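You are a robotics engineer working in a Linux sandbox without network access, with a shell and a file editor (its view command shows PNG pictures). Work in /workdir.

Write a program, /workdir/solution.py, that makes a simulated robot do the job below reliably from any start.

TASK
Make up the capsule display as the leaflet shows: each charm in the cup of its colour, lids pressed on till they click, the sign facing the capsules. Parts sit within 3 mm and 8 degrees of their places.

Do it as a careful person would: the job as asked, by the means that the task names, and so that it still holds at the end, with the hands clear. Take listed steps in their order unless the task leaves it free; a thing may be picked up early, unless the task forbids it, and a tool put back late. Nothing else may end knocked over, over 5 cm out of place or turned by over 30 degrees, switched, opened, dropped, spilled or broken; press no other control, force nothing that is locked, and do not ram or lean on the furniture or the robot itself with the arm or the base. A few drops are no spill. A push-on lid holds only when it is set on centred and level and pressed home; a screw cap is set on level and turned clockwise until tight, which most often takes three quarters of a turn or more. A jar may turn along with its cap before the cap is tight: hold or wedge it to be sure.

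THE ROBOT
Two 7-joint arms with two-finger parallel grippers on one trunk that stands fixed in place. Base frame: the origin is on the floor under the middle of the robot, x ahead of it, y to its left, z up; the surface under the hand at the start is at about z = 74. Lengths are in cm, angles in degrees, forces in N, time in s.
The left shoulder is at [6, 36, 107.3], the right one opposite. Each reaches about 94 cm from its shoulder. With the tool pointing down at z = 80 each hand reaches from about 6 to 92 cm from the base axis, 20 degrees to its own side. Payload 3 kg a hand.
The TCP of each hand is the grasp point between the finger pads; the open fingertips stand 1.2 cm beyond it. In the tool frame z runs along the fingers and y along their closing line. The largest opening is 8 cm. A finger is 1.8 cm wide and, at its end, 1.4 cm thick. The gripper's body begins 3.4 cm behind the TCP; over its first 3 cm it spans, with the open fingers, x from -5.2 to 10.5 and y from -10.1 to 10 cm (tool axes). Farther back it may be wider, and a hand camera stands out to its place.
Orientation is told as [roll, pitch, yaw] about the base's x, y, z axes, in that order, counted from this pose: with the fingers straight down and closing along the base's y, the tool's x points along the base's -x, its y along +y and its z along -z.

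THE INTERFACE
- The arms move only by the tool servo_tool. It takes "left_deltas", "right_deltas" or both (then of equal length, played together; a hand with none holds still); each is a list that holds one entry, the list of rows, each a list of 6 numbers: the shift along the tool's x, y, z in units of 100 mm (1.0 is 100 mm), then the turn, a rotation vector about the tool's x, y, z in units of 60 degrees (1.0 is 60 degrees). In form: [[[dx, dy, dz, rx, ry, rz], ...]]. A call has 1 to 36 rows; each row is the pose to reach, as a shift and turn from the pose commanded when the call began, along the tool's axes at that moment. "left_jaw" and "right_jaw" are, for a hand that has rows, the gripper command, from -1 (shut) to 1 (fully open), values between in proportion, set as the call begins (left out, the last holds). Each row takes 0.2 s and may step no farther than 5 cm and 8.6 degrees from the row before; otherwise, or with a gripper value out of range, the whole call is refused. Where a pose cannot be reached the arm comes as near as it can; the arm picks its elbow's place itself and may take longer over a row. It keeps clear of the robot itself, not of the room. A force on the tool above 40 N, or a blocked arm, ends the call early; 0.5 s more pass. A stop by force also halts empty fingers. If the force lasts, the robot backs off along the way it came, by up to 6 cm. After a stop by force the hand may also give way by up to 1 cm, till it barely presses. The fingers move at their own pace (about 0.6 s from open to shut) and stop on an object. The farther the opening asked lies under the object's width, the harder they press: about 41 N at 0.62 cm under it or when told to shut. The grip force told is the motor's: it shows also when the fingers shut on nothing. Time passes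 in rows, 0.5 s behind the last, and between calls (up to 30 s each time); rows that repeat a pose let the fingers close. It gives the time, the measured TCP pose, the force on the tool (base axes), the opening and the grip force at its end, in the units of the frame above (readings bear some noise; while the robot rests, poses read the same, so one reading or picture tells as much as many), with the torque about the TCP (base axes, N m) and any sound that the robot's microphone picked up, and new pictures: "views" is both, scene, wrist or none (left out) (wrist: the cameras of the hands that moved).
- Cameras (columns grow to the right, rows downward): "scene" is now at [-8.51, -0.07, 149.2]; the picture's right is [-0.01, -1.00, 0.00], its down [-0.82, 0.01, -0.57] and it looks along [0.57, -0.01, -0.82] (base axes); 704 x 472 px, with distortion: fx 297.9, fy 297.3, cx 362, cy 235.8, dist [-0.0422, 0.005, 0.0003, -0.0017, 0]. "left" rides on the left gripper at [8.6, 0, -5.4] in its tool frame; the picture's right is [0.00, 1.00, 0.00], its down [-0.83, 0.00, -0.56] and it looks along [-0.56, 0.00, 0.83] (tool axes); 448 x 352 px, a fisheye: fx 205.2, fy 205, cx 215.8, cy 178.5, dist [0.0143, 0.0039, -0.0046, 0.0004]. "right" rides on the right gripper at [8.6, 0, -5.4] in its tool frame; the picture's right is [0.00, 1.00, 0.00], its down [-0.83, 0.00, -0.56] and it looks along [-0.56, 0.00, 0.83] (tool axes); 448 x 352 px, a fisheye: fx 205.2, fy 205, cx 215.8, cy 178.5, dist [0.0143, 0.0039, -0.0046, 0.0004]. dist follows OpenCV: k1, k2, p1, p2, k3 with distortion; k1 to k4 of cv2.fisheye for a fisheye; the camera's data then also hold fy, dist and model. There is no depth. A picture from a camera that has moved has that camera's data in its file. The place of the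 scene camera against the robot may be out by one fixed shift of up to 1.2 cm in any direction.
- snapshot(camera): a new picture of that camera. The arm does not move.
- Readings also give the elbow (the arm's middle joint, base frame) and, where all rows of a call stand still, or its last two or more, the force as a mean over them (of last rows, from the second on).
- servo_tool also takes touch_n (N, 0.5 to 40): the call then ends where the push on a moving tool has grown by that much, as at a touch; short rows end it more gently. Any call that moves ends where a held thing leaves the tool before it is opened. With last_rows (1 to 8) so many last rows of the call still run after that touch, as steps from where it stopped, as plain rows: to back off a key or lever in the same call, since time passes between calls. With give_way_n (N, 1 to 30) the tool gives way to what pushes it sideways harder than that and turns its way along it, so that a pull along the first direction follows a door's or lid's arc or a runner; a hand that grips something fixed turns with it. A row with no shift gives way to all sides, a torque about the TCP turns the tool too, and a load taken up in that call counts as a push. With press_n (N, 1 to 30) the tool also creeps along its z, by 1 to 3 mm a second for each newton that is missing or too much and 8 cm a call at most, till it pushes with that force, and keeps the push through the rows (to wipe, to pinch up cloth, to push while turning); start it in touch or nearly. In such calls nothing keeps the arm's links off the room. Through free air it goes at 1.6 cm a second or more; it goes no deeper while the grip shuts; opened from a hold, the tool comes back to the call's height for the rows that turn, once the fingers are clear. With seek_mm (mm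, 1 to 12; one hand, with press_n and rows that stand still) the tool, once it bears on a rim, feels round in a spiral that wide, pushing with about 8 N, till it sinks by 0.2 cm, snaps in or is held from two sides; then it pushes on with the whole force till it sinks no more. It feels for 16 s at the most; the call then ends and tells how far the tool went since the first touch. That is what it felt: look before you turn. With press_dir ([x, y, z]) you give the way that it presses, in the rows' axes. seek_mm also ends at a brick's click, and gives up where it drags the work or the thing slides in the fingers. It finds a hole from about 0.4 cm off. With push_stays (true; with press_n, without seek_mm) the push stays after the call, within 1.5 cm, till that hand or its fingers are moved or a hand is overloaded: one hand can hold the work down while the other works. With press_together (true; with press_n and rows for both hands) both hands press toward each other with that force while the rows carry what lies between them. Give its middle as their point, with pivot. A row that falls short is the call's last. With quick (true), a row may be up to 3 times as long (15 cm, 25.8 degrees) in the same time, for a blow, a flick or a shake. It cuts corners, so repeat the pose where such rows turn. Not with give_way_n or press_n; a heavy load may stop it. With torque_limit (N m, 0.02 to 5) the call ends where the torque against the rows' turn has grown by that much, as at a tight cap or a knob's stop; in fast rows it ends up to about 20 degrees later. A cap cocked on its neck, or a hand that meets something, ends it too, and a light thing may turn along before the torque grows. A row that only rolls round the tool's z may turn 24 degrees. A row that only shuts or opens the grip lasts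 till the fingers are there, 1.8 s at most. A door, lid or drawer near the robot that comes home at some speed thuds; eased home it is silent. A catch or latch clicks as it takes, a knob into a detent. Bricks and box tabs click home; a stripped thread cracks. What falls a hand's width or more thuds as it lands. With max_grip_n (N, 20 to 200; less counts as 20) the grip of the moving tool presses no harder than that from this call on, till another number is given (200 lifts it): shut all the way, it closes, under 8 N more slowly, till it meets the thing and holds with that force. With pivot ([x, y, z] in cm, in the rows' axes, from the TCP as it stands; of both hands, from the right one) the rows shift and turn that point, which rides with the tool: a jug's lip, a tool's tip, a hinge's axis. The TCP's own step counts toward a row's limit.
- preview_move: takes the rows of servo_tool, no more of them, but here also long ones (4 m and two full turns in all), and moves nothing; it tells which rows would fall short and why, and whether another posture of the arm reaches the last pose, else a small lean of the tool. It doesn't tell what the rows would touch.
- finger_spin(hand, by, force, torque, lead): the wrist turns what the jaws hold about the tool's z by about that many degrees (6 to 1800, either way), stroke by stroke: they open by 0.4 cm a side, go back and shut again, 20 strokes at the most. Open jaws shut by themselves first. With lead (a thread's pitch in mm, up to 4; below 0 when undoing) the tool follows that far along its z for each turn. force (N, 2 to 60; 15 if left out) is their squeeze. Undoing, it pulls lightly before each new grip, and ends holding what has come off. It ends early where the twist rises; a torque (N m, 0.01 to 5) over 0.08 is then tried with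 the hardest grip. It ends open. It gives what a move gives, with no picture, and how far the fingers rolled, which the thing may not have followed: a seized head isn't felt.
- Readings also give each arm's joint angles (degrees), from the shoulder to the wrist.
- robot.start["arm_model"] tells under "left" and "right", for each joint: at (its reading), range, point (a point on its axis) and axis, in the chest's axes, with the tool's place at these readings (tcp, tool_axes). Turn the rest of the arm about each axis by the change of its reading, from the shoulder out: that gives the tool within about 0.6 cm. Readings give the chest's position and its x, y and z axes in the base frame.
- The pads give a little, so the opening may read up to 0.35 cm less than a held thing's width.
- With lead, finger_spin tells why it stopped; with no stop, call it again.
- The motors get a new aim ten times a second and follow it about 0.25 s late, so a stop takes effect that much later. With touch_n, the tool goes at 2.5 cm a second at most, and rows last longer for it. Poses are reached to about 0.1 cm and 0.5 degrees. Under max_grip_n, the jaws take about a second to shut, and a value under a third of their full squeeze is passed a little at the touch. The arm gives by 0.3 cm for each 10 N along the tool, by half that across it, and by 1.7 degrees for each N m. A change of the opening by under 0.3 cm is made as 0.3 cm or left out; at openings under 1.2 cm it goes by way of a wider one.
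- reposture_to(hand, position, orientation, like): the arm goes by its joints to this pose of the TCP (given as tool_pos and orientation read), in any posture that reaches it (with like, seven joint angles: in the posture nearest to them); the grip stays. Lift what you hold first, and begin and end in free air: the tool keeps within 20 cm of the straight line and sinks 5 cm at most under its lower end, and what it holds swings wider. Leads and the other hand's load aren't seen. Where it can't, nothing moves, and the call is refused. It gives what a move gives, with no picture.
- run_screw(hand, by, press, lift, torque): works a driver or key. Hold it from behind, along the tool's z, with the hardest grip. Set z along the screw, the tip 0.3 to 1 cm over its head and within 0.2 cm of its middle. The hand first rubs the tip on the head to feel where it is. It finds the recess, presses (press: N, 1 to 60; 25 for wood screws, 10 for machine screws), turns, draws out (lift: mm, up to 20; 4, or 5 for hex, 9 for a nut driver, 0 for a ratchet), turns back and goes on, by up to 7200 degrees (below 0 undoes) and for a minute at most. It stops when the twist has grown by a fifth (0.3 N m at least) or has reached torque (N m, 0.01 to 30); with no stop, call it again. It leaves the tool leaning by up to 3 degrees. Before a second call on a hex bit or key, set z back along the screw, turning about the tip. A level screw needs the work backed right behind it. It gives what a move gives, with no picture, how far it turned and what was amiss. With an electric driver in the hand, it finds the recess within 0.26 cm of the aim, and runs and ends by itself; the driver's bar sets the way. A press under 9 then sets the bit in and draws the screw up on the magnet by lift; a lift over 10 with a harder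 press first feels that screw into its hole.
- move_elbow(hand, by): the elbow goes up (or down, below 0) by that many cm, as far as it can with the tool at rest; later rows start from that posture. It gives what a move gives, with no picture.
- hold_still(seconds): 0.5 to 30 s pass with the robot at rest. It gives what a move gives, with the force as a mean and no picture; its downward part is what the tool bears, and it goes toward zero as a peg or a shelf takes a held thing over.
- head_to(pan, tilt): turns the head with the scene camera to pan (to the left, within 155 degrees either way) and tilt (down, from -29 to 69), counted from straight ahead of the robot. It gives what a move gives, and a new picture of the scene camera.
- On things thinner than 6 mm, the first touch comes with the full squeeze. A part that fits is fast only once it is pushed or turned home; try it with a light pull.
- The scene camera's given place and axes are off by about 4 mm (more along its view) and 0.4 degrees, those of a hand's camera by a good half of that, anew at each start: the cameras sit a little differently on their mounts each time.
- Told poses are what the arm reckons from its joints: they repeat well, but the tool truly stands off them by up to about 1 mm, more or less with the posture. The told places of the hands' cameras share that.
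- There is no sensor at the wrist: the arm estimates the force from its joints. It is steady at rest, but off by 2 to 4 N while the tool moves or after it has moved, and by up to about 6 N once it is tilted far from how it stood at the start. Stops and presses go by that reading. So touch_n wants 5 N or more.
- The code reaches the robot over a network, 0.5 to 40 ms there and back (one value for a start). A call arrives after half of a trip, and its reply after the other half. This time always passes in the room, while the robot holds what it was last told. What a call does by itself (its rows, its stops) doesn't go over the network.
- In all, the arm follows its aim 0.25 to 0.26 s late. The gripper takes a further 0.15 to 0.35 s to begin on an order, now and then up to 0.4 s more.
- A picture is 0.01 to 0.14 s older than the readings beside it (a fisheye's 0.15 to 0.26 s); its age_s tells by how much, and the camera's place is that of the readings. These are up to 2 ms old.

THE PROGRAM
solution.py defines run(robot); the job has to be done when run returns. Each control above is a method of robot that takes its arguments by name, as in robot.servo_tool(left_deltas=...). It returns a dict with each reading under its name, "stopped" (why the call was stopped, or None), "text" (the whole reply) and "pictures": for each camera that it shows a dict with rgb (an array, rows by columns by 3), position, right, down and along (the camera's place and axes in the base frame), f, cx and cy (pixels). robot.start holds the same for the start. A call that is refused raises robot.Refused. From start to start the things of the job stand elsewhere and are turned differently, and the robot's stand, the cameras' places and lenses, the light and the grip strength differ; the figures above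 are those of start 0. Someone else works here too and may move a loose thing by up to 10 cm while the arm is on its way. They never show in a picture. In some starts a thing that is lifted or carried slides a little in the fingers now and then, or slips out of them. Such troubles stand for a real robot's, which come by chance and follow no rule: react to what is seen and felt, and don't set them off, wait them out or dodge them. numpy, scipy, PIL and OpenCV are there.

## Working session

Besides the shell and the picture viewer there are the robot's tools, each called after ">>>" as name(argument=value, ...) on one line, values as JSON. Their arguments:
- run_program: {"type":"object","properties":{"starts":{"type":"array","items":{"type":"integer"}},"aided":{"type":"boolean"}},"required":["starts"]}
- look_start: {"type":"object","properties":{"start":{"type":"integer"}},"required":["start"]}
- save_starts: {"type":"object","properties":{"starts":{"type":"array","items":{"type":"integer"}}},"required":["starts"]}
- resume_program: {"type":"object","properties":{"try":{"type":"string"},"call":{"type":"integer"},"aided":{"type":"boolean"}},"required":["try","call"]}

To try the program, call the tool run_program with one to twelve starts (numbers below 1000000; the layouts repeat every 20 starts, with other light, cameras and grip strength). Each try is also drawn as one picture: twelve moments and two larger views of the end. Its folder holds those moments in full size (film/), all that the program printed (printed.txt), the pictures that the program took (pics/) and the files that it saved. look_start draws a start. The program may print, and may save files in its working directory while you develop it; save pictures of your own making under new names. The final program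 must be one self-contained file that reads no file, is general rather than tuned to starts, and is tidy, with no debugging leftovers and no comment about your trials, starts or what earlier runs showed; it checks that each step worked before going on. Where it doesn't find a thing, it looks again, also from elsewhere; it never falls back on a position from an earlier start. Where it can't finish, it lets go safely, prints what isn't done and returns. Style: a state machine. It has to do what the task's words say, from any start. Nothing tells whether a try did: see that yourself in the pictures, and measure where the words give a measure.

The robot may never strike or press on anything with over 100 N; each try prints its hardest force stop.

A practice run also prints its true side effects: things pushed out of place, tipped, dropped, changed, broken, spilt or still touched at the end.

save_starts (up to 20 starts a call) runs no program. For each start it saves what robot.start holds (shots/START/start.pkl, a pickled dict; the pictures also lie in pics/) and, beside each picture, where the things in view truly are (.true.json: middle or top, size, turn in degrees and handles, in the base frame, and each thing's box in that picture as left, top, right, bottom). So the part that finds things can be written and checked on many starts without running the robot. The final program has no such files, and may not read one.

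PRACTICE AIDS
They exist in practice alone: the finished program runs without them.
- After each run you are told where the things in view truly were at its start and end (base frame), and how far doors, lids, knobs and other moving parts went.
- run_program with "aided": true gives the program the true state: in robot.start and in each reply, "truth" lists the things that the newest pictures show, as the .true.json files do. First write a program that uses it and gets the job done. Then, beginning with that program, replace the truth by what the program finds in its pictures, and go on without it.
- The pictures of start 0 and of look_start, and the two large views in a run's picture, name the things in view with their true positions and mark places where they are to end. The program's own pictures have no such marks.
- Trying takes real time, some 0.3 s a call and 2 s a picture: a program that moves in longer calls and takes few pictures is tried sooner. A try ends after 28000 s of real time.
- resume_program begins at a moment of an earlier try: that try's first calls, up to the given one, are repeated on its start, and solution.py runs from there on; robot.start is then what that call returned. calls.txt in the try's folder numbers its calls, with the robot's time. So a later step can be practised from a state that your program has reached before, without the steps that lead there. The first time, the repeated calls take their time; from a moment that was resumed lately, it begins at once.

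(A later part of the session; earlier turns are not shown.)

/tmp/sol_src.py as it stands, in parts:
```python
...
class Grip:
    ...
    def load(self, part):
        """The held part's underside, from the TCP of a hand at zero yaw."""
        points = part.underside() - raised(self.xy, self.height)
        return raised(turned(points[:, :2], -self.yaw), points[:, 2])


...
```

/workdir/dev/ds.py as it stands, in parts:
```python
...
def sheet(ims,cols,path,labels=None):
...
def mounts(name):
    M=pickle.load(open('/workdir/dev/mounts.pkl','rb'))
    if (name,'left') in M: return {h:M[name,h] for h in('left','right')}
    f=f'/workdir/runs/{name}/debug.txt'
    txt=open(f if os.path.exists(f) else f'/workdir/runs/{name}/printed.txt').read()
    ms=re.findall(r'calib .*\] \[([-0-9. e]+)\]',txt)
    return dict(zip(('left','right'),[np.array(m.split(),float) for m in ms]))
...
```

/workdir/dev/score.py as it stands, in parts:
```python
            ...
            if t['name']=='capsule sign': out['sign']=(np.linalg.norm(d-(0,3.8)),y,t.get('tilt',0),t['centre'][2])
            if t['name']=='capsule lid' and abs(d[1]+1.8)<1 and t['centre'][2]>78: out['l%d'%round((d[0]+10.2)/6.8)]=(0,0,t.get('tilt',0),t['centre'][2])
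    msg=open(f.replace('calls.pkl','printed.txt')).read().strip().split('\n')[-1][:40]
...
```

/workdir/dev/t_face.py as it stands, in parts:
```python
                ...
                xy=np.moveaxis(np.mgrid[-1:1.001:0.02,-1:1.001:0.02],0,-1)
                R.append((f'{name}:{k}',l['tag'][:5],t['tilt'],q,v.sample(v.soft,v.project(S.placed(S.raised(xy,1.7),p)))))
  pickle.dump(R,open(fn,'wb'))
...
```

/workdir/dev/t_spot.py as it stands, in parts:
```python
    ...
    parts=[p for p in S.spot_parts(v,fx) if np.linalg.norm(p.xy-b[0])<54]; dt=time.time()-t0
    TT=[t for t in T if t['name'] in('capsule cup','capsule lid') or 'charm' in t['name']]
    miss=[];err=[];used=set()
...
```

```bash
cd /workdir; grep -A3 -E "^-- (check_charm|nudge_charm|check_lid) \('(charm|lid)', 'blue'" runs/030_start101/debug.txt | grep -E "charm in|lid on"; echo; grep -E "charm in|lid on" runs/030_start116/debug.txt; echo; grep -E "charm in|lid on" runs/030_start100/debug.txt; echo; grep -E "charm in|lid on" runs/030_start103/debug.txt; sed -n 1,215p src/d1_plan.py | grep -n "^def " ; cat src/d2_fit.py | grep -n "^def "; cat src/d3_shapes.py; sed -n 140,250p src/g_bench.py
```

```text
    charm in [ 0.06 -0.12] [-0.03 -0.13] 0.97 0.94 upright
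    charm in [ 0.06 -0.11] [-0.03 -0.  ] 0.48 0.92 upright
    lid on True 1.0 [ 0.07 -0.06] [0.13 0.33] 0.35

    charm in [-0.03  0.1 ] [-0.03 -0.13] 0.22 0.75 upright
    charm in [0.01 0.07] [ 0.13 -0.08] 1.23 0.77 upright
    charm in [0.06 0.02] [-0.05 -0.01] -0.97 0.75 upright
    charm in [0.08 0.1 ] [ 0.16 -0.06] 1.28 0.94 upright
    charm in [0.17 0.03] [0.06 0.01] 0.07 0.87 upright
    charm in [0.04 0.14] [ 0.02 -0.49] 0.76 0.9 upright
    charm in [0.09 0.09] [ 0.03 -0.01] -0.23 0.9 upright
    charm in [-0.06  0.09] [ 0.05 -0.29] -0.81 0.78 upright
    charm in [-0.02 -0.04] [ 0.06 -0.05] 2.92 0.78 upright
    lid on False 0.93 [ 0.05 -0.03] [0.06 0.03] 0.07
    lid on True 0.98 [ 0.05 -0.1 ] [ 0.03 -0.02] 0.04
    lid on False 0.73 [ 0.1  -0.12] [0.01 0.18] 0.19
    lid on True 0.7 [ 0.08 -0.15] [0.02 0.19] 0.19
    lid on False 1.0 [0.15 0.1 ] [0.09 0.05] 0.1
    lid on True 1.0 [0.16 0.11] [0.08 0.08] 0.12
    lid on False 1.0 [ 0.01 -0.04] [-0.04  0.06] 0.07
    lid on True 1.0 [ 0.03 -0.04] [-0.04  0.04] 0.06

    charm in [-0.01  0.05] [0.51 0.15] 0.72 0.84 upright
    charm in [0.09 0.07] [-0.05  0.02] 0.13 0.82 upright
    charm in [-0.02  0.09] [ 0.28 -0.15] -0.49 0.89 upright
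    charm in [0.06 0.02] [ 0.05 -0.02] -0.24 0.89 upright
    charm in [-0.03 -0.  ] [-0.19 -0.29] 5.37 1.0 upright
    charm in [-0.03 -0.12] [ 0.06 -0.03] 1.58 1.0 upright
    charm in [-0.05 -0.05] [ 0.13 -0.13] 2.09 0.6 upright
    charm in [ 0.05 -0.12] [0.03 0.04] -0.76 0.85 upright
    lid on False 0.98 [0.07 0.13] [ 0.1  -0.05] 0.11
    lid on True 0.97 [0.07 0.11] [ 0.11 -0.03] 0.11
    lid on False 0.98 [0.08 0.02] [-0.04 -0.03] 0.05
    lid on True 0.83 [ 0.05 -0.01] [-0.02 -0.06] 0.06
    lid on False 1.0 [-0.04 -0.06] [-0.09  0.01] 0.09
    lid on True 1.0 [ 0.04 -0.08] [-0.02 -0.  ] 0.02
    lid on False 1.0 [ 0.01 -0.11] [ 0.06 -0.05] 0.08
    lid on True 1.0 [ 0.04 -0.12] [-0.04 -0.06] 0.07

    charm in [0.05 0.07] [0.07 0.07] -2.46 0.93 upright
    charm in [-0.03 -0.06] [-0.06  0.09] 0.45 0.86 upright
    charm in [0.07 0.06] [ 0.12 -0.13] 6.21 0.96 upright
    charm in [0.09 0.02] [ 0.08 -0.03] 2.64 1.0 upright
    charm in [-0.06  0.06] [ 0.12 -0.06] -8.82 0.78 upright
    charm in [-0.    0.06] [-0.   -0.02] 2.17 0.7 upright
    lid on False 1.0 [0.06 0.12] [-0.05 -0.1 ] 0.11
    lid on True 1.0 [0.08 0.13] [-0.03 -0.09] 0.1
    lid on False 0.95 [-0.01  0.02] [ 0.13 -0.14] 0.19
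    lid on True 1.0 [0.01 0.03] [ 0.16 -0.12] 0.2
    lid on False 1.0 [0.11 0.03] [-0.06  0.04] 0.07
    lid on True 1.0 [0.12 0.06] [-0.05  0.05] 0.07
    lid on False 1.0 [0.01 0.05] [0.02 0.07] 0.08
    lid on True 1.0 [0.07 0.11] [0.05 0.12] 0.13
7:def coloured(tint, colour, strength):
93:def spot_block(view):
106:def spot_leaflets(view, block_xy):
127:def spot_trays(view):
137:def spot_sign(view, fixtures):
160:def spot_parts(plan, fixtures):
172:def spot_lids(plan, free):
195:def spot_stray(view, block, contents, kind, colour):
213:def covered(plan, prisms):
37:def stacked(outline, profile):
41:def polygon(corners, spacing):
48:def rectangle(half, spacing):
52:def well_place(colour):
56:def block_solid(empty_wells=COLOURS, slot=True):
62:def placed(points, pose):
67:def attitude(pose):
71:def standing(xy, z, yaw=0.0):
75:def trace(view, solid, pose, reach):
98:def fit(views, solid, pose, free=(0, 1), reaches=(12, 6, 3, 2), mount=None, damping=0.0):
130:def best_pose(view, solid, pose, yaws, span, gap=0.12):


def heart_outline():
    t = -np.linspace(0, 2 * np.pi, 400)
    y = 13 * np.cos(t) - 5 * np.cos(2 * t) - 2 * np.cos(3 * t) - np.cos(4 * t)
    curve = 0.077 * np.c_[16 * np.sin(t) ** 3, y + 1.3]
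    run = np.r_[0, np.cumsum(np.linalg.norm(np.diff(curve, axis=0), axis=1))]
    return curve[np.searchsorted(run, np.linspace(0.25, run[-1] - 0.25, 56))]


def bear_outline():
    angle = np.arange(0, 360, 6.0)
    return heading(angle) * (0.98 + 0.42 * np.exp(-((np.abs(angle - 90) - 42) / 12.0) ** 2))[:, None]


def star_outline():
    return polygon(heading(90 + 36.0 * np.arange(10)) * np.tile([1.25, 0.58], 5)[:, None], 0.12)


def dice_outline():
    return polygon(np.vstack([turned([(0.85, -0.57), (0.85, 0.57)], 90 * k) for k in range(4)]), 0.12)


BEVELLED = [(0.92, 0.0), (1.0, 0.12), (1.0, 1.18), (0.92, 1.3)]
CHARMS = {
    "pink": Solid(stacked(heart_outline(), BEVELLED), "pink"),
    "yellow": Solid(stacked(star_outline(), BEVELLED), "yellow"),
    "blue": Solid(stacked(dice_outline(), [(0.72, 0.0), (1.0, 0.28), (1.0, 1.42), (0.72, 1.7)]), "blue"),
    "green": Solid(stacked(bear_outline(), BEVELLED), "green"),
}
FACES = {colour: Solid(solid.rings[1:-1], None, [(solid.rings[-2], colour)]) for colour, solid in CHARMS.items()}
FACES["blue"].mark(raised(circle(0.13, 24), 1.7), "pale")
CUP_PROFILE = [(1.8, 0.0), (2.14, 0.4), (2.33, 1.1), (2.36, 2.1), (2.12, 2.62), (2.05, 2.7)]
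CUPS = {colour: Solid(stacked(circle(1.0, 60), CUP_PROFILE), colour) for colour in COLOURS}
LID_PROFILE = [(2.35, 0.0), (2.38, 0.7), (2.2, 1.4), (1.85, 2.1), (1.0, 2.52), (0.3, 2.6)]
LID = Solid(stacked(circle(1.0, 60), LID_PROFILE), "pale")
LID_RING = Solid(stacked(circle(1.0, 60), LID_PROFILE), None, [(raised(circle(2.33, 60), 0.6), "clear")])
SIGN_EDGE = polygon([(4.9, 1.8), (4.9, SIGN_H), (-4.9, SIGN_H), (-4.9, 1.8)], 0.25)[:-38]   # all but its hidden foot
SIGN = Solid([np.insert(SIGN_EDGE, 1, y, axis=1) for y in (SIGN_HALF[1], -SIGN_HALF[1])], "teal")
MOUTH = Solid(stacked(circle(1.0, 60), CUP_PROFILE), None, [(raised(circle(1.81, 60), CUP_H - 0.1), "dark")])
NECKS = {colour: Solid(MOUTH.rings[1:-1], None, [(raised(circle(2.05, 60), CUP_H - 0.1), colour)]) for colour in COLOURS}
EYELETS = {"yellow": (5, 1.31), "blue": (4, 1.07)}   # charms that only their eyelet gives a front: sides, its place


def measure_charm(view, colour, xy, z):
    """A charm's pose, its y towards the eyelet, and the quality of the fit."""
    pose = best_pose(view, CHARMS[colour], standing(xy, z), np.arange(0, 360, 9.0), 0.6)
    pose, quality = fit([view], CHARMS[colour], pose, (0, 1, 5), (4, 2))
    if colour in EYELETS:
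        sides, place = EYELETS[colour]
        ring = raised((0, place) + 0.21 * heading(np.arange(0, 181, 15.0)), 0.7)
        poses = [pose + (0, 0, 0, 0, 0, 360.0 * k / sides) for k in range(sides)]
        gold = [-view.sample(view.tint, view.project(placed(ring, p)))[:, 1].mean() for p in poses]
        pose = poses[np.argmax(gold)]
    return pose, quality


def covered_charm(view, colour, seat):
    """The pose of a charm near its seat under a lid, through which only its lit face shows."""
    pose = best_pose(view, FACES[colour], seat, [seat[5]], 0.6)
    clear = view.without_glare(raised(seat[:2] + circle(1.3, 16), CUP_TOP - 0.6))
    return fit([clear], FACES[colour], pose, (0, 1), (4, 2))[0]


def cup_lie(view, part):
    """An upright cup shows its mouth. On the block it may lean into a well, and does not count as upright."""
    if part.z > TABLE_Z:
        return outline_lie(view, part)
    pose = fit([view], CUPS[part.colour], part.pose, (0, 1), (14, 6))[0]
    mouth, quality = fit([view], MOUTH, best_pose(view, MOUTH, pose, [0.0], 0.36), (0, 1), (3, 2))
    if quality > 0.55:
        return mouth, "upright"
    pose, quality = fit([view], CUPS[part.colour], pose + (0, 0, CUP_H, 180, 0, 0), (0, 1, 2), (6, 3, 2))
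    if quality > 0.7 and abs(pose[2] - part.z - CUP_H) < 0.8:
        return standing(pose, part.z), "inverted"
    return outline_lie(view, part)


def lid_lie(view, part):
    """A lid's size in the picture tells how high its rim is: an inverted one has it on top."""
    if part.z > TABLE_Z:
        pose, quality = fit([view], LID, part.pose, (0, 1, 2), (20, 12, 6, 3))
        return pose, "askew" if quality > 0.35 else None
    pose, quality = fit([view], LID_RING, part.pose + (0, 0, 0.8, 0, 0, 0), (0, 1, 2), (14, 6, 3, 2))
    if quality < 0.55 or not -0.8 < pose[2] - part.z < 3.2:
        return part.pose, "askew" if quality > 0.3 else None
    if pose[2] > part.z + 1.3:
        return standing(pose, part.z), "inverted"
    return fit([view], LID_RING, standing(pose, part.z), (0, 1), (3, 2))[0], "upright"


def face_lie(view, colour, pose):
    """How a flat charm lies: the bear has to show its muzzle and the dice its single pip, not its blank."""
    top = CHARMS[colour].rings[..., 2].max()
    if colour == "green":
        muzzle = view.sample(view.tint, view.project(placed(np.array([(0.0, -0.45, top)]), pose)))
        return "upright" if np.linalg.norm(muzzle) < 0.6 else "inverted"
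    if colour == "blue":
        spots = np.vstack([(0, 0), turned(circle(0.6, 4), 45)])[:, None] + np.vstack([(0, 0), circle(0.22, 8)])
        red, _, blue = view.sample(view.soft, view.project(placed(raised(spots, top), pose))).T
        pips = red[0] - np.percentile(red[1:], 90, axis=0) > 0.11 * blue[0].mean()
        return "tipped" if pips[1:].sum() > 1 else "upright" if pips[0] else "inverted"
    return "upright"


def charm_lie(view, part):
    """A charm's pose and lie. A tipped dice is to be rolled about its eyelet."""
    pose, quality = measure_charm(view, part.colour, part.xy, part.z)
    if quality < 0.55:
        return outline_lie(view, part)
    lie = face_lie(view, part.colour, pose)
    return pose + (0, 0, 0, 0, 0, 90 * (lie == "tipped")), lie


def heap_in(view, cup):
    """The way from a cup's middle to what stands highest in it, and so is brightest."""
    xy = np.vstack([circle(radius, 24) for radius in (0.6, 0.9, 1.2, 1.5)])
    light = view.sample(view.mix("bright"), view.project(raised(cup[:2] + xy, CUP_TOP - 0.3)))
    return unit(xy[light >= np.percentile(light, 75)].mean(0))


def outline_lie(view, part):
    """A part that does not lie flat: the middle and the long axis of its patch of colour."""
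    plan = Plan(view, part.z + part.radius)
    for blob in plan.blobs(plan.of_part(part.colour), 1.3 * part.radius ** 2):
        xy = plan.xy[blob]
        if np.linalg.norm(xy.mean(0) - part.xy) < part.radius and plan.area(blob) < 4.5 * part.radius ** 2:
            spreads, axes = np.linalg.eigh(np.cov(xy.T))
            lie = "tipped" if spreads[0] < 0.6 * spreads[1] else "askew"
            return standing(xy.mean(0), part.z, math.degrees(math.atan2(axes[1, 1], axes[0, 1]))), lie
    return part.pose, None


def faces_front(view, pose):
    """Whether a sign at this pose has its print on the side away from its y; its back is plain."""
    face = np.insert(grid(np.linspace(-4, 4, 25), np.linspace(2.5, 7.8, 16), 0)[:, :2], 1, 0.0, axis=1)
    printed = np.mean(~coloured(view.sample(view.tint, view.project(placed(face, pose))), "teal", 0.35))
    return (printed > 0.15) == ((view.pos - pose[:3]) @ attitude(pose)[:, 1] < 0)


def sign_lie(view, part):
    pose, quality = fit([view], SIGN, part.pose, (0, 1, 5), (16, 8, 4, 2))
    DBG('sign fit', quality)  #DBG
    if not faces_front(view, pose):
        pose[5] = wrap(pose[5] + 180.0)
    return pose, "upright" if quality > 0.5 else None


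def sign_offset(view, depth):
    """How far along its x a hand is off the middle of the sign it holds, if the foot is this far past the TCP.

    The camera sees the sign edge on: as a ridge, poor in red, that ends at its nearer foot corner.
    """
    (pos, axes, _), depths = view.tool, np.arange(2.0, 13.0, 0.05)
    edge = np.array([grid([SIGN_HALF[0]], np.linspace(-0.9, 0.9, 37), z) for z in depths])
    red = view.sample(view.tint, view.project(pos + edge @ axes.T))[..., 0]
    end = depths[np.r_[np.median(red, 1)[:-1] - red.min(1)[:-1] > 0.2, False].argmin()]
    eye = (view.pos - pos) @ axes
    return (SIGN_HALF[0] - eye[0]) * (1.0 - (depth - eye[2]) / (end - eye[2]))


def examine(view, part, fallen):
    """Fit a loose part's pose in a picture and find how it lies; tell whether it is there.

    Only a part that has fallen can lie other than upright.
    """
    pose, lie = {"cup": cup_lie, "lid": lid_lie, "charm": charm_lie, "sign": sign_lie}[part.kind](view, part)
    DBG('measure', part.kind, pose, lie)  #DBG
    there = lie == "upright" or (fallen and lie is not None)
    if there:
        part.xy, part.yaw, part.doubt, part.lie = pose[:2], pose[5], 0.0, lie
        part.z = max(pose[2], min(part.z, BLOCK_Z))
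    return there
```

```bash
cd /workdir; cat dev/t_seq.py; python dev/t_seq.py 030_start116 dice 999 | tail -8;  python dev/t_seq.py 030_start100 heart 999 | tail -8; python dev/t_seq.py 030_start103 bear 999 | tail -6; grep -n -B3 -A3 "0.33\] 0.35" runs/030_start101/debug.txt;  grep "lid on" runs/030_start101/debug.txt
```

```text
import pickle,numpy as np,glob,sys
log=pickle.load(open(f'/workdir/runs/{sys.argv[1]}/log.pkl','rb')); last=None
for k,l in enumerate(log):
    t=[t for t in l['truth'] or [] if sys.argv[2] in t['name']]
    if t and (t[0]['centre'],t[0]['yaw'])!=last or (t and k>int(sys.argv[3])): last=t[0]['centre'],t[0]['yaw']; print(k,l['call'],l['tag'],*last)
50 183 take ('charm', 'blue') [64.1, -14.9, 74.9] 145.0
51 189 locate ('charm', 'blue') [45.5, -27.5, 74.8] 84.0
54 198 take ('charm', 'blue') [45.5, -27.5, 74.9] 84.0
55 201 line_up ('charm', 'blue') [58.7, 15.8, 79.8] 89.0
56 209 check_charm ('charm', 'blue') [58.6, 16.4, 76.6] 89.0
57 215 check_charm ('charm', 'blue') [58.6, 15.9, 76.6] 90.0
95 362 check_lid ('lid', 'blue') [58.7, 16.0, 76.6] 95.0
96 369 check_lid ('lid', 'blue') [58.7, 16.0, 76.6] 96.0
37 127 locate ('charm', 'pink') [25.7, -9.3, 74.6] -90.0
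40 136 take ('charm', 'pink') [25.6, -9.3, 74.7] -90.0
41 139 line_up ('charm', 'pink') [51.1, 25.4, 79.6] -90.0
42 147 check_charm ('charm', 'pink') [50.6, 25.3, 76.4] -90.0
43 153 check_charm ('charm', 'pink') [51.2, 25.4, 76.4] -90.0
78 288 check_lid ('lid', 'pink') [51.3, 25.4, 76.4] -90.0
110 419 line_up ('sign', 'teal') [51.1, 25.4, 76.4] -90.0
115 445 leave_sign ('sign', 'teal') [51.0, 25.7, 76.4] -89.0
69 241 check_charm ('charm', 'green') [69.8, -16.7, 76.4] -69.0
70 247 check_charm ('charm', 'green') [70.0, -16.7, 76.4] -78.0
97 354 check_lid ('lid', 'green') [70.0, -16.8, 76.4] -78.0
98 364 check_lid ('lid', 'green') [70.0, -16.7, 76.4] -77.0
107 386 feel_sign ('sign', 'teal') [70.1, -16.7, 76.4] -77.0
108 395 leave_sign ('sign', 'teal') [69.9, -16.6, 76.4] -77.0
262-    down [-0.02 -0.03  0.48] False [-2.2, 0.4, 0.5]
263--- check_lid ('lid', 'blue') call 327 pic 85 t 645.4
264-    block [ 0.02 -0.02  0.    0.    0.   -0.04] 1.0
265:    lid on True 1.0 [ 0.07 -0.06] [0.13 0.33] 0.35
266--- choose ('lid', 'blue') call 329 pic 86 t 648.0
267--- locate ('lid', 'green') call 331 pic 86 t 658.2
268-    measure lid [ 40.56 -25.9   74.     0.     0.     0.  ] upright
    lid on False 0.93 [0.07 0.08] [-0.03  0.02] 0.03
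    lid on True 0.95 [0.07 0.07] [0.01 0.03] 0.04
    lid on False 0.82 [0.12 0.02] [-0.01 -0.06] 0.06
    lid on True 0.9 [ 0.06 -0.04] [ 0.01 -0.07] 0.07
    lid on True 1.0 [ 0.07 -0.06] [0.13 0.33] 0.35
    lid on False 1.0 [0.02 0.1 ] [0.25 0.08] 0.26
    lid on False 1.0 [-0.04  0.1 ] [0.1  0.07] 0.13
    lid on True 1.0 [-0.01  0.1 ] [0.08 0.1 ] 0.13
```

```bash
cd /workdir; sed -n 250,266p runs/030_start101/debug.txt; python dev/calls.py 030_start101 318 329; python dev/t_seq.py 030_start101 dice 999 | tail -4; cat dev/show.py; cat dev/calls.py
```

```text
-- plan ('lid', 'blue') call 310 pic 81 t 617.7
    move upright left Grip(yaw=300, xy=(0, 0), height=1.45, width=4.7, force=30.0, penalty=0.0, pitch=0.0, play=1.5) -60.0 2.0 -61.14 2.0 None
-- approach ('lid', 'blue') call 310 pic 81 t 617.7
    measure lid [ 26.25 -16.31  74.     0.     0.     0.  ] upright
    still there [ 0.11 -0.08  0.    0.    0.    0.  ] 0.63
-- take ('lid', 'blue') call 314 pic 83 t 624.0
    gripped [-0.1  -0.01  0.  ] 4.24 26.8
-- carry ('lid', 'blue') call 319 pic 84 t 631.3
    carried 81.15 4.59
-- line_up ('lid', 'blue') call 320 pic 84 t 637.1
    block [ 0.04 -0.    0.    0.    0.   -0.04] 0.97
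-- set_lid ('lid', 'blue') call 322 pic 85 t 638.0
    down [-0.02 -0.03  0.48] False [-2.2, 0.4, 0.5]
-- check_lid ('lid', 'blue') call 327 pic 85 t 645.4
    block [ 0.02 -0.02  0.    0.    0.   -0.04] 1.0
    lid on True 1.0 [ 0.07 -0.06] [0.13 0.33] 0.35
-- choose ('lid', 'blue') call 329 pic 86 t 648.0
318 snap left
319 servo l 26 {} [46.46, 2.15, 81.19] [0.0, 0.2, -61.3] w 4.59 F [-2.3, -0.2, -1.5] J   
320 snap left
321 servo l 2 {} [46.6, 2.04, 81.01] [0.0, 0.2, -61.3] w 4.59 F [-1.9, 0.1, -1.0] J   
322 servo l 4 {'touch_n': 6.0} [46.71, 2.02, 80.47] [0.0, 0.2, -61.3] w 4.59 F [-2.3, 0.2, -1.2] J   
323 servo l 4 {'touch_n': 6.0} [46.63, 2.15, 79.95] [0.0, 0.2, -61.2] w 4.59 F [-2.3, 1.1, -0.3] J   
324 servo l 4 {'touch_n': 6.0} [46.66, 2.05, 79.48] [0.0, 0.2, -61.3] w 4.59 F [-2.2, 0.4, 0.5] J   
325 servo l 5 {'left_jaw': 0.39749999999999996} [46.66, 2.06, 79.48] [0.0, 0.2, -61.3] w 5.59 F [-1.7, 0.5, -0.1] J   snap
326 servo l 5 {} [46.71, 2.08, 83.46] [0.0, 0.2, -61.2] w 5.59 F [-1.1, 1.5, -3.7] J   
327 servo l 8 {'left_jaw': 1.0} [50.21, -4.58, 83.0] [0.0, 0.2, -61.3] w 7.99 F [-1.6, 0.9, -1.0] J   
328 snap left
55 196 line_up ('charm', 'blue') [46.7, 2.2, 79.8] -91.0
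56 204 check_charm ('charm', 'blue') [46.6, 2.3, 76.6] -92.0
57 210 check_charm ('charm', 'blue') [46.6, 2.1, 76.6] -91.0
85 329 check_lid ('lid', 'blue') [46.7, 2.2, 76.6] -91.0
from ds import *
# usage: show.py scale cols name:k name:k ...
sc,cols=float(sys.argv[1]),int(sys.argv[2]); ims=[];lab=[]; C={}
for a in sys.argv[3:]:
    n,ks=a.split(':')
    if n not in C: C[n]=pickle.load(open(f'/workdir/runs/{n}/log.pkl','rb'))
    for k in ks.split(','):
        l=C[n][int(k)]; ims.append(cv2.resize(l['pic']['rgb'],None,fx=sc,fy=sc,interpolation=cv2.INTER_CUBIC)); lab.append(f"{n[4:]} {k} {l['tag']}")
sheet(ims,cols,'/workdir/v/a.png',lab)
import pickle,sys,numpy as np
name,a,b=sys.argv[1],int(sys.argv[2]),int(sys.argv[3])
st,C=pickle.load(open(f'/workdir/runs/{name}/calls.pkl','rb'))
for k in range(a,min(b,len(C))):
    n,kw,r=C[k]
    if n=='snapshot': print(k,'snap',kw['camera']); continue
    h='left' if 'left_deltas' in kw or kw.get('hand')=='left' else 'right'
    o={x:y for x,y in kw.items() if 'deltas' not in x}
    print(k,n[:5],h[0],len(kw.get(h+'_deltas',[[]])[0]),o,r.get(h+'_tool_pos'),r.get(h+'_orientation'),'w',r.get(h+'_grip_width'),'F',r.get(h+'_force'),'J',np.round(r.get(h+'_joint angles',[])).astype(int).tolist() if 'j' in sys.argv[4:] else '',(r.get('stopped') or '')[:70],r.get('heard',''))
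    if 't' in sys.argv[4:]: print('    ',r['text'][:400].replace('\n',' | '))
```

```bash
cd /workdir/dev; python - <<'EOF'
from ds import *
ims=[]
for n,k in (('030_start101',85),('030_start116',95),('030_start116',96),('030_start103',32)):
    l=pickle.load(open(f'/workdir/runs/{n}/log.pkl','rb'))[k]
    ims.append(cv2.resize(l['pic']['rgb'][0:130,146:286],None,fx=3.2,fy=3.2,interpolation=cv2.INTER_CUBIC))
sheet(ims,2,'/workdir/v/a.png',['101 85','116 95','116 96','103 32'])
EOF
```

```text
(no output)
```

View /workdir/v/a.png

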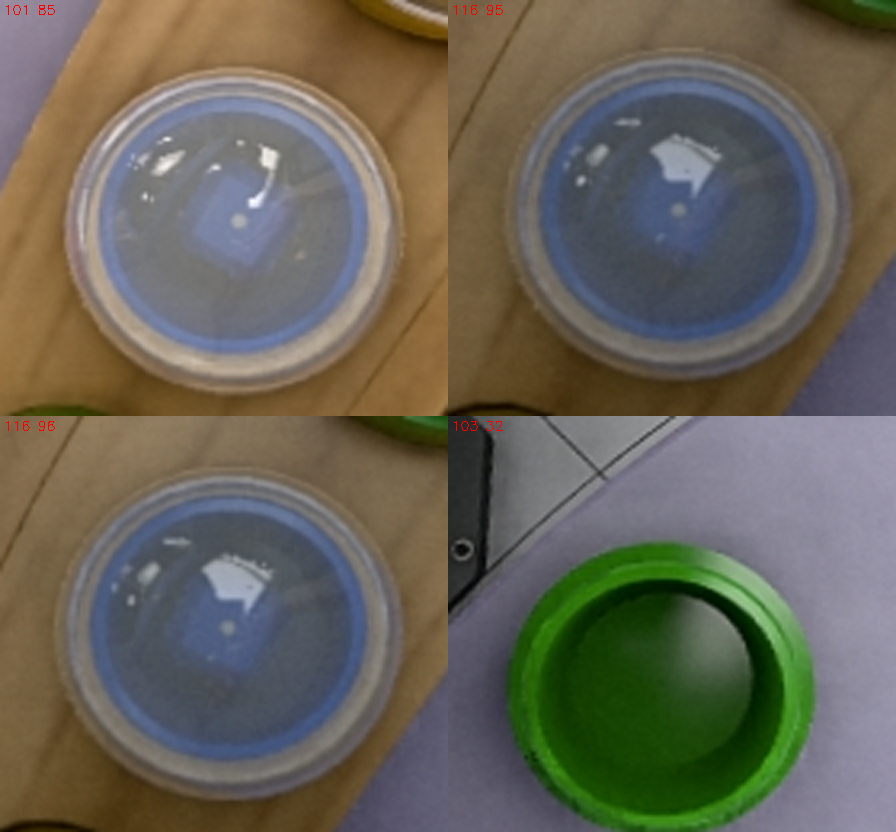

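```bash
cd /workdir; cat dev/rp.py dev/ds.py; sed -n 1,143p src/d2_fit.py; cat src/c_view.py
```

```text
from ds import *
import types
np.set_printoptions(precision=2,suppress=True,linewidth=200)
class Stop(BaseException): pass
class Replay:
    class Refused(Exception): pass
    def __init__(s,name,upto):
        s.start,s.calls=pickle.load(open(f'/workdir/runs/{name}/calls.pkl','rb'))
        s.pics={}
        for l in pickle.load(open(f'/workdir/runs/{name}/log.pkl','rb')): s.pics.setdefault(l['call']-1,{})[l['cam']]=l['pic']
        s.k=0; s.upto=upto
    def __getattr__(s,name):
        def call(**kw):
            if s.k>=s.upto: raise Stop()
            n,k,r=s.calls[s.k]
            if n!=name: print('DIVERGED at',s.k,n,name); raise Stop()
            r=dict(r,pictures=s.pics.get(s.k,{})); s.k+=1
            return r
        return call
def replay(name,upto,own=True,loud=False):
    "run the solution of that try (or the present src) up to a call; gives module, job"
    m=S
    if own:
        m=types.ModuleType('own'); sys.modules['own']=m
        exec(compile(open(f'/workdir/runs/{name}/solution.py').read(),'own','exec'),m.__dict__)
    m.DBG=(lambda *a:print(*a)) if loud else (lambda *a:None)
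    r=Replay(name,upto); job=m.Job(r)
    try: job.run()
    except Stop: pass
    return m,job
import pickle,glob,sys,os,time
import numpy as np, cv2
def load_src(*names):
    g={}
    src=''.join(open(f).read() for f in sorted(glob.glob('/workdir/src/*.py')))
    import types
    m=types.ModuleType('sol'); sys.modules['sol']=m
    open('/tmp/sol_src.py','w').write(src)
    exec(compile(src,'/tmp/sol_src.py','exec'),m.__dict__)
    return m
S=load_src()
def mkview(l):
    if l['cam']=='scene': return S.View(l['pic'])
    st=l['state'];h=l['cam']
    R=S.Rotation.from_euler('xyz',st[h+'_orientation'],degrees=True).as_matrix()@S.TOOL_DOWN
    return S.View(l['pic'],(np.array(st[h+'_tool_pos']),R,st[h+'_grip_width']))
def logs(pat): return {os.path.basename(os.path.dirname(f)):pickle.load(open(f,'rb')) for f in sorted(glob.glob(f'/workdir/runs/{pat}/log.pkl'))}
def sheet(ims,cols,path,labels=None):
    h=max(i.shape[0] for i in ims);w=max(i.shape[1] for i in ims); out=[]
    for k,i in enumerate(ims):
        if i.ndim==2: i=np.dstack([i]*3)
        o=np.zeros((h,w,3),np.uint8); o[:i.shape[0],:i.shape[1]]=np.clip(i,0,255)
        if labels: cv2.putText(o,str(labels[k]),(3,14),0,0.45,(255,0,0),1)
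        out.append(o)
    while len(out)%cols: out.append(out[0]*0)
    cv2.imwrite(path,np.vstack([np.hstack(out[k:k+cols]) for k in range(0,len(out),cols)])[...,::-1])
def crop(v,P,r,sc):
    c=v.project(P); M=np.array([[sc,0,(r-c[0])*sc],[0,sc,(r-c[1])*sc]],float)
    return cv2.warpAffine(v.rgb,M,(int(2*r*sc),int(2*r*sc)),flags=cv2.INTER_CUBIC), (lambda uv:(np.asarray(uv)-c+r)*sc)
def starts():
    out={}
    for s in range(20):
        st=pickle.load(open(f'/workdir/shots/{s}/start.pkl','rb'))
        import json
        f=glob.glob(f'/workdir/shots/{s}/**/*scene*.true.json',recursive=True)[0]
        T=json.load(open(f)); out[s]=(st,T)
    return out
def draw(v,im,P,col,closed=True,sc=1,off=(0,0)):
    cv2.polylines(im,[np.rint(((v.project(P)-off)+0.5)*sc*8-4).astype(np.int32)],closed,col,1,cv2.LINE_AA,3)
def calib(log,hand,verbose=False):
    ls=[l for l in log if l['cam']==hand and l['tag'] in('block','high')]; vs=[mkview(l) for l in ls]
    tb=[t for t in log[0]['truth'] if 'block' in t['name']][0]
    m=np.zeros(6); pose=S.standing(np.array(tb['centre'][:2])+[0.5,-0.5],74,tb['yaw']+1)
    pose,q=S.fit(vs,S.block_solid(),pose,(0,1,5),(20,12))
    pose,q=S.fit(vs,S.block_solid(),pose,(0,1,5),(10,6,3,2),mount=m)
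    return m,pose,q,vs,tb
def overlay(v,solid,pose,sc=2,reach=2,box=None):
    im=cv2.resize(np.clip(v.rgb*(150/np.median(v.rgb)),0,255).astype(np.uint8),None,fx=sc,fy=sc,interpolation=cv2.INTER_CUBIC)
    e=S.trace(v,solid,pose,reach); uv=v.project(S.placed(e[:,:3],pose)); d=e[:,5]-(uv*e[:,3:5]).sum(1)
    for p,n,dd,w in zip(uv,e[:,3:5],d,e[:,6]):
        cv2.circle(im,tuple(np.rint(((p+.5)*sc-.5)*4).astype(int)),3,(255,0,0) if abs(dd)>0.9 else (0,0,0) if w<0.2 else (0,255,255),-1,cv2.LINE_AA,2)
    if box:
        c=v.project(S.placed(solid.rings.mean((0,1)),pose))*sc; M=np.array([[1,0,box*sc-c[0]],[0,1,box*sc-c[1]]])
        im=cv2.warpAffine(im,np.rint(M),(2*box*sc,2*box*sc))
    return im
import re
def mounts(name):
    M=pickle.load(open('/workdir/dev/mounts.pkl','rb'))
    if (name,'left') in M: return {h:M[name,h] for h in('left','right')}
    f=f'/workdir/runs/{name}/debug.txt'
    txt=open(f if os.path.exists(f) else f'/workdir/runs/{name}/printed.txt').read()
    ms=re.findall(r'calib .*\] \[([-0-9. e]+)\]',txt)
    return dict(zip(('left','right'),[np.array(m.split(),float) for m in ms]))
def nadirs(pat,word,far=2.5):
    "views with a thing whose name holds word (on the table) nearly under the camera"
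    out=[]
    for f in sorted(glob.glob(f'/workdir/runs/{pat}/log.pkl')):
        name=f.split('/')[-2]; log=pickle.load(open(f,'rb')); M=mounts(name)
        for k,l in enumerate(log):
            if l['cam']=='scene' or not l['truth'] or l['cam'] not in M: continue
            for t in l['truth']:
                if word in t['name'] and t['foot_top_z'][0]<74.1 and np.linalg.norm(np.array(t['centre'][:2])-l['pic']['position'][:2])<far and l['pic']['position'][2]<94:
                    v=mkview(l).remount(M[l['cam']])
                    if v.shows(S.raised(t['centre'][:2]+S.circle(2.6,12),75)).all(): out.append((f'{name[4:]}:{k}',v,t))
    return out


# ---------------------------------------------------------------------------- measuring things
# Mixes of red, green and blue that are high on a thing and low beside it.
MIXES = {"pink": (1.0, -1.0, 0.0), "yellow": (0.7, 0.3, -0.9), "blue": (-1.0, 0.1, 0.8), "green": (-0.4, 1.0, -0.6),
         "teal": (-1.0, 0.7, 0.3), "clear": (-1.2, 3.0, -1.6), "dark": (-0.4, -0.4, -0.2), "bright": (0.4, 0.4, 0.2)}


class Solid:
    """A thing's shape as a stack of rings, and lines marked on it, in its own axes."""

    def __init__(self, rings, colour, marks=()):
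        rings = np.array([0 * rings[0] + rings[0].mean(0), *rings, 0 * rings[-1] + rings[-1].mean(0)])
        self.rings, self.colour = rings, colour
        self.along = np.roll(rings, -1, 1) - rings
        self.middles = rings + self.along / 2
        self.normals = unit(np.cross(self.along[:-1] + self.along[1:], np.diff(self.middles, axis=0)))
        self.marks = []
        for line, mix in marks:
            self.mark(line, mix)

    def mark(self, line, mix):
        along = np.roll(line, -1, 0) - line
        self.marks.append((line + along / 2, along, mix))

    def edges(self, eye):
        """The lines seen from the eye: their points, directions, outward sides and colour mix."""
        lines = [(points, along, np.cross(along, (0, 0, 1.0)), mix) for points, along, mix in self.marks]
        if self.colour:
            facing = np.sum(self.normals * (eye - self.middles[:-1]), -1) > 0
            rim = facing[:-1] != facing[1:]
            outward = self.normals[:-1] + self.normals[1:]
            lines.append((self.middles[1:-1][rim], self.along[1:-1][rim], outward[rim], self.colour))
        return lines


def stacked(outline, profile):
    return [raised(np.asarray(outline) * scale, z) for scale, z in profile]


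def polygon(corners, spacing):
    """Evenly spaced points round a polygon."""
    corners = np.asarray(corners, float)
    return np.vstack([np.linspace(a, b, max(1, round(np.linalg.norm(b - a) / spacing)), endpoint=False)
                      for a, b in zip(corners, np.roll(corners, -1, 0))])


def rectangle(half, spacing):
    return polygon(np.array(half) * [(1, -1), (1, 1), (-1, 1), (-1, -1)], spacing)


def well_place(colour):
    return np.array([(COLOURS.index(colour) - 1.5) * WELL_PITCH, WELL_Y])


def block_solid(empty_wells=COLOURS, slot=True):
    marks = [(raised(well_place(colour) + circle(WELL_R, 40), BLOCK_H), "dark") for colour in empty_wells]
    marks += [(raised(rectangle(SLOT_HALF, 0.3) + (0, SLOT_Y), BLOCK_H), "dark")] * slot
    return Solid(stacked(rectangle(BLOCK_HALF, 0.5), [(1, 0), (1, BLOCK_H)]), "yellow", marks)


def placed(points, pose):
    """Points of a thing in the base frame; a pose is x, y, z, roll, pitch and yaw."""
    return points @ attitude(pose).T + pose[:3]


def attitude(pose):
    return Rotation.from_euler("xyz", pose[3:], degrees=True).as_matrix()


def standing(xy, z, yaw=0.0):
    return np.array([xy[0], xy[1], z, 0.0, 0.0, yaw])


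def trace(view, solid, pose, reach):
    """Search across each line of the solid for its edge in the picture."""
    found, steps = [], np.arange(-reach - 1.0, reach + 1.01, 0.5)
    eye = (view.pos - pose[:3]) @ attitude(pose)
    for points, along, outward, mix in solid.edges(eye):
        pixels = view.project(placed(points, pose))
        across = unit(view.project(placed(points + 0.01 * along, pose)) - pixels)[:, ::-1] * (1, -1)
        across *= np.sign(np.sum(across * (view.project(placed(points + 0.01 * outward, pose)) - pixels), 1))[:, None]
        shown = view.shows(placed(points, pose))
        if not shown.any():
            continue
        points, pixels, across = points[shown], pixels[shown], across[shown]
        levels = view.sample(view.mix(mix), pixels[:, None] + steps[:, None] * across[:, None])
        fall = -ndimage.gaussian_filter1d(levels, max(1.4, reach / 3), axis=1, order=1, mode="nearest")
        rows = np.arange(len(points))
        peak = 2 + np.argmax(fall[:, 2:-2] * (1 - 0.4 * (steps[2:-2] / reach) ** 2), 1)
        before, top, after = fall[rows, peak - 1], fall[rows, peak], fall[rows, peak + 1]
        offset = steps[peak] + 0.5 * np.clip((after - before) / np.maximum(4 * top - 2 * before - 2 * after, 1e-6), -1, 1)
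        weight = np.clip(top / max(np.percentile(top, 75), 1.0), 0.0, 1.0)
        found.append(np.c_[points, across, np.sum(pixels * across, 1) + offset, weight, top])
    return np.vstack(found) if found else np.zeros((0, 8))


def fit(views, solid, pose, free=(0, 1), reaches=(12, 6, 3, 2), mount=None, damping=0.0):
    """Move a pose, and the camera's mount if given, till the solid's lines lie on the pictures' edges.

    Damping keeps a shift that the lines hardly bear on from drifting.
    Gives the pose and the share of the lines that then lie on a clear edge.
    """
    pose, free = np.array(pose, float), list(free)

    def misses(values):
        pose[free] = values[:len(free)]
        if mount is not None:
            mount[:] = values[len(free):]
            for view in views:
                view.remount(mount)
        return np.concatenate([np.sum(view.project(placed(e[:, :3], pose)) * e[:, 3:5], 1) - e[:, 5]
                               for view, e in zip(views, edges)])

    def costs(values, scale):
        miss = misses(values) / scale
        pulls = [] if mount is None else 0.5 * values[len(free):] / MOUNT_SPREAD
        return np.r_[np.sign(miss) * np.sqrt(np.log1p(miss ** 2) * found[:, 6]), pulls, damping * (values - start)[:2] / reach]

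    for reach in reaches:
        edges = [trace(view, solid, pose, reach) for view in views]
        found = np.vstack(edges)
        if len(found) < 12:
            return pose, 0.0
        start = pose[free] if mount is None else np.r_[pose[free], mount]
        miss = misses(least_squares(costs, start, args=(max(0.6, reach / 4),), x_scale="jac", max_nfev=12, ftol=1e-4).x)
    return pose, float(np.mean((np.abs(miss) < 0.9) & (found[:, 7] > 0.8)))


def best_pose(view, solid, pose, yaws, span, gap=0.12):
    """Of these yaws, and the places within span of the pose, the one where the solid's lines stand out most."""
    shifts = grid(*[np.linspace(-span, span, 2 * round(span / gap) + 1)] * 2, 0.0)
    best = -np.inf, pose
    for yaw in yaws:
        trial, score = np.r_[pose[:5], yaw], 0.0
        for points, _, outward, mix in solid.edges((view.pos - pose[:3]) @ attitude(trial)):
            step = gap * unit(outward * (1, 1, 0))
            inside, outside = (view.sample(view.mix(mix), view.project(placed(p, trial) + shifts[:, None]))
                               for p in (points - step, points + step))
            score = score + np.cbrt(inside - outside).mean(1)
        if score.max() > best[0]:
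            best = score.max(), trial + np.r_[shifts[score.argmax()], 0, 0, 0]
    return best[1]


# ---------------------------------------------------------------------------- cameras
class View:
    """A picture together with the lens and the place of the camera that took it."""

    def __init__(self, picture, tool=None):
        self.rgb = picture["rgb"]
        self.soft = cv2.GaussianBlur(self.rgb.astype(np.float32), (0, 0), 0.7)
        self.size = np.array(self.rgb.shape[1::-1])
        self.focal = np.array([picture["f"], picture.get("fy", picture["f"])], float)
        self.centre = np.array([picture["cx"], picture["cy"]], float)
        self.dist = np.array(picture.get("dist", np.zeros(5)), float)
        self.fisheye = picture.get("model") == "fisheye"
        self.tool = tool
        told = np.column_stack([picture["right"], picture["down"], picture["along"]])
        self.told = np.array(picture["position"], float), Rotation.from_matrix(told).as_matrix()
        self.pos, self.axes = self.told
        self.hidden = np.zeros(self.size[::-1], bool)
        if tool is not None:
            pos, axes, width = tool
            joints = [[(x, side * (width / 2 + y), z) for z, *ys in FINGER[k:k + 2] for y in ys for x in (-1.0, 1.0)]
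                      for side in (1, -1) for k in range(len(FINGER) - 1)]
            self.hidden = self.without(pos + np.array(joints) @ axes.T).hidden

    def remount(self, error):
        """Apply the camera's mounting error: a shift and a turn in its own axes."""
        self.pos = self.told[0] + self.told[1] @ error[:3]
        self.axes = self.told[1] @ spin(error[3:])
        return self

    def project(self, points):
        q = (np.asarray(points, float) - self.pos) @ self.axes
        x, y, z, k = q[..., 0], q[..., 1], q[..., 2], self.dist
        if self.fisheye:
            r = np.hypot(x, y) + 1e-9
            t = np.arctan2(r, z)
            scale = t * np.polyval([k[3], k[2], k[1], k[0], 1], np.minimum(t, 1.6) ** 2) / r
            return np.stack([x * scale, y * scale], -1) * self.focal + self.centre
        x, y = x / np.maximum(z, 1e-3), y / np.maximum(z, 1e-3)
        r2 = np.minimum(x * x + y * y, 4.0)
        scale = np.polyval([k[4], k[1], k[0], 1], r2)
        return np.stack([x * scale + 2 * k[2] * x * y + k[3] * (r2 + 2 * x * x),
                         y * scale + k[2] * (r2 + 2 * y * y) + 2 * k[3] * x * y], -1) * self.focal + self.centre

    def rays(self, pixels):
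        m, k = (np.asarray(pixels, float) - self.centre) / self.focal, self.dist
        if self.fisheye:
            r = np.linalg.norm(m, axis=-1, keepdims=True) + 1e-9
            t = r
            for _ in range(5):
                t = r / np.polyval([k[3], k[2], k[1], k[0], 1], t * t)
            q = np.concatenate([m * np.sin(t) / r, np.cos(t)], -1)
        else:
            q = raised(cv2.undistortPoints(m.reshape(-1, 1, 2), np.eye(3), k).reshape(m.shape), 1.0)
            q /= np.linalg.norm(q, axis=-1, keepdims=True)
        return q @ self.axes.T

    def on_level(self, pixels, z):
        """Where the rays through these pixels meet the level plane at z."""
        rays = self.rays(pixels)
        reach = (z - self.pos[2]) / np.minimum(rays[..., 2:], -1e-3)
        return (self.pos + rays * reach)[..., :2]

    def shows(self, points):
        """Whether the points fall into the picture, clear of the camera's own hand."""
        points = np.asarray(points, float)
        pixels, rays = self.project(points), points - self.pos
        ahead = rays @ self.axes[:, 2] / np.linalg.norm(rays, axis=-1)
        shown = np.all((pixels >= 3) & (pixels <= self.size - 4), -1) & (ahead > FIELD)
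        cell = np.clip(np.rint(pixels).astype(int), 0, self.size - 1)
        shown &= ~self.hidden[cell[..., 1], cell[..., 0]]
        return shown if self.tool is None else shown & (rays @ self.tool[1] @ BODY_SIGHT > 0)

    def without(self, solids):
        """The same view with the convex solids, each given by points on it, masked out."""
        mask = np.zeros(self.size[::-1], np.uint8)
        for points in solids:
            pixels = np.clip(self.project(points), -2000, 2000)
            cv2.fillConvexPoly(mask, cv2.convexHull(pixels.reshape(-1, 2).astype(np.int32)), 1)
        return self.masked(mask)

    def without_glare(self, points):
        """The same view with all masked out that is much whiter than most of these points."""
        pale = self.mix("pale")
        glare = pale > 1.3 * np.median(self.sample(pale, self.project(points)))
        return self.masked(cv2.morphologyEx(glare.astype(np.uint8), cv2.MORPH_OPEN, disc(4)))

    def masked(self, mask):
        view = copy.copy(self)
        view.hidden = self.hidden | (cv2.dilate(mask.astype(np.uint8), disc(3)) > 0)
        return view

    @cached_property
    def tint(self):
        """Each pixel's colour against the table's, as logarithms of red and blue over green."""
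        logs = np.log(self.soft + 15.0)
        tint = logs[..., ::2] - logs[..., 1:2]
        some = cv2.blur(tint, (5, 5))[::3, ::3][logs[::3, ::3, 1] > np.log(65.0)]
        some = some[(some[:, 0] > -0.08) & (some.sum(1) > 0.09) & (np.abs(some - LILAC).max(1) < 0.15)]
        table = np.median(some, 0) if len(some) > 200 else LILAC
        for _ in range(4):
            near = some[np.linalg.norm(some - table, axis=1) < 0.04]
            table = near.mean(0) if len(near) > 200 else table
        return (tint - table).astype(np.float32)

    def mix(self, name):
        return self.soft.min(-1) if name == "pale" else cv2.transform(self.soft, np.array([MIXES[name]]))

    def sample(self, image, pixels):
        pixels = np.asarray(pixels, np.float32)
        flat = pixels.reshape(-1, pixels.shape[-2], 2)
        values = cv2.remap(image, flat, None, cv2.INTER_LINEAR, borderMode=cv2.BORDER_REPLICATE)
        return values.reshape(pixels.shape[:-1] + image.shape[2:])
```

```bash
cd /workdir/dev; nproc; ls ../runs | grep -E "^0(1[5-9]|2[0-5])" | tr '\n' ' '; cat > mk_cov.py <<'EOF'
from ds import *
W=dict(pink='heart',yellow='star',blue='dice',green='bear'); D=[]; U=[]
for f in sorted(glob.glob('/workdir/runs/0[23]*/log.pkl')):
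    name=f.split('/')[-2]; log=pickle.load(open(f,'rb')); M=mounts(name)
    for k,l in enumerate(log):
        if l['cam']=='scene' or not l['truth'] or l['cam'] not in M: continue
        if l['tag'].startswith('check_lid'):
            c=l['tag'].split("'")[3]; t=[t for t in l['truth'] if t['name'].startswith(W[c]+' charm')]
            if not t: continue
            t=t[0]; cup=[u for u in l['truth'] if u['name']=='capsule cup' and np.linalg.norm(np.subtract(u['centre'],t['centre'])[:2])<1.2]
            lid=[u for u in l['truth'] if u['name']=='capsule lid' and np.linalg.norm(np.subtract(u['centre'],t['centre'])[:2])<1.2 and u['tilt']<4]
            b=[u for u in l['truth'] if 'block' in u['name']]
            if cup and lid and b: D.append((f'{name}:{k}',c,{a:l[a] for a in('cam','pic','state')},M[l['cam']],t,cup[0],b[0]))
        if re.match(r"(locate|approach) \('cup'",l['tag']):
            c=l['tag'].split("'")[3]
            for t in l['truth']:
                if t['name']=='capsule cup' and t['foot_top_z'][0]<74.1 and np.linalg.norm(np.array(t['centre'][:2])-l['pic']['position'][:2])<4: U.append((f'{name}:{k}',c,{a:l[a] for a in('cam','pic','state')},M[l['cam']],t))
pickle.dump(D,open('cov.pkl','wb')); pickle.dump(U,open('cups.pkl','wb')); print(len(D),len(U))
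EOF
python mk_cov.py
```

```text
2
015_start1 015_start13 015_start9 016_start0 016_start3 016_start7 017_start1 017_start3 017_start9 018_start10 018_start11 018_start16 018_start18 018_start4 018_start6 019_start18 020_start18 021_start18 022_start18 023_start18 024_start12 025_start10 025_start11 025_start13 025_start14 025_start15 025_start16 025_start17 025_start19 025_start2 025_start4 025_start5 025_start8 183 222
```

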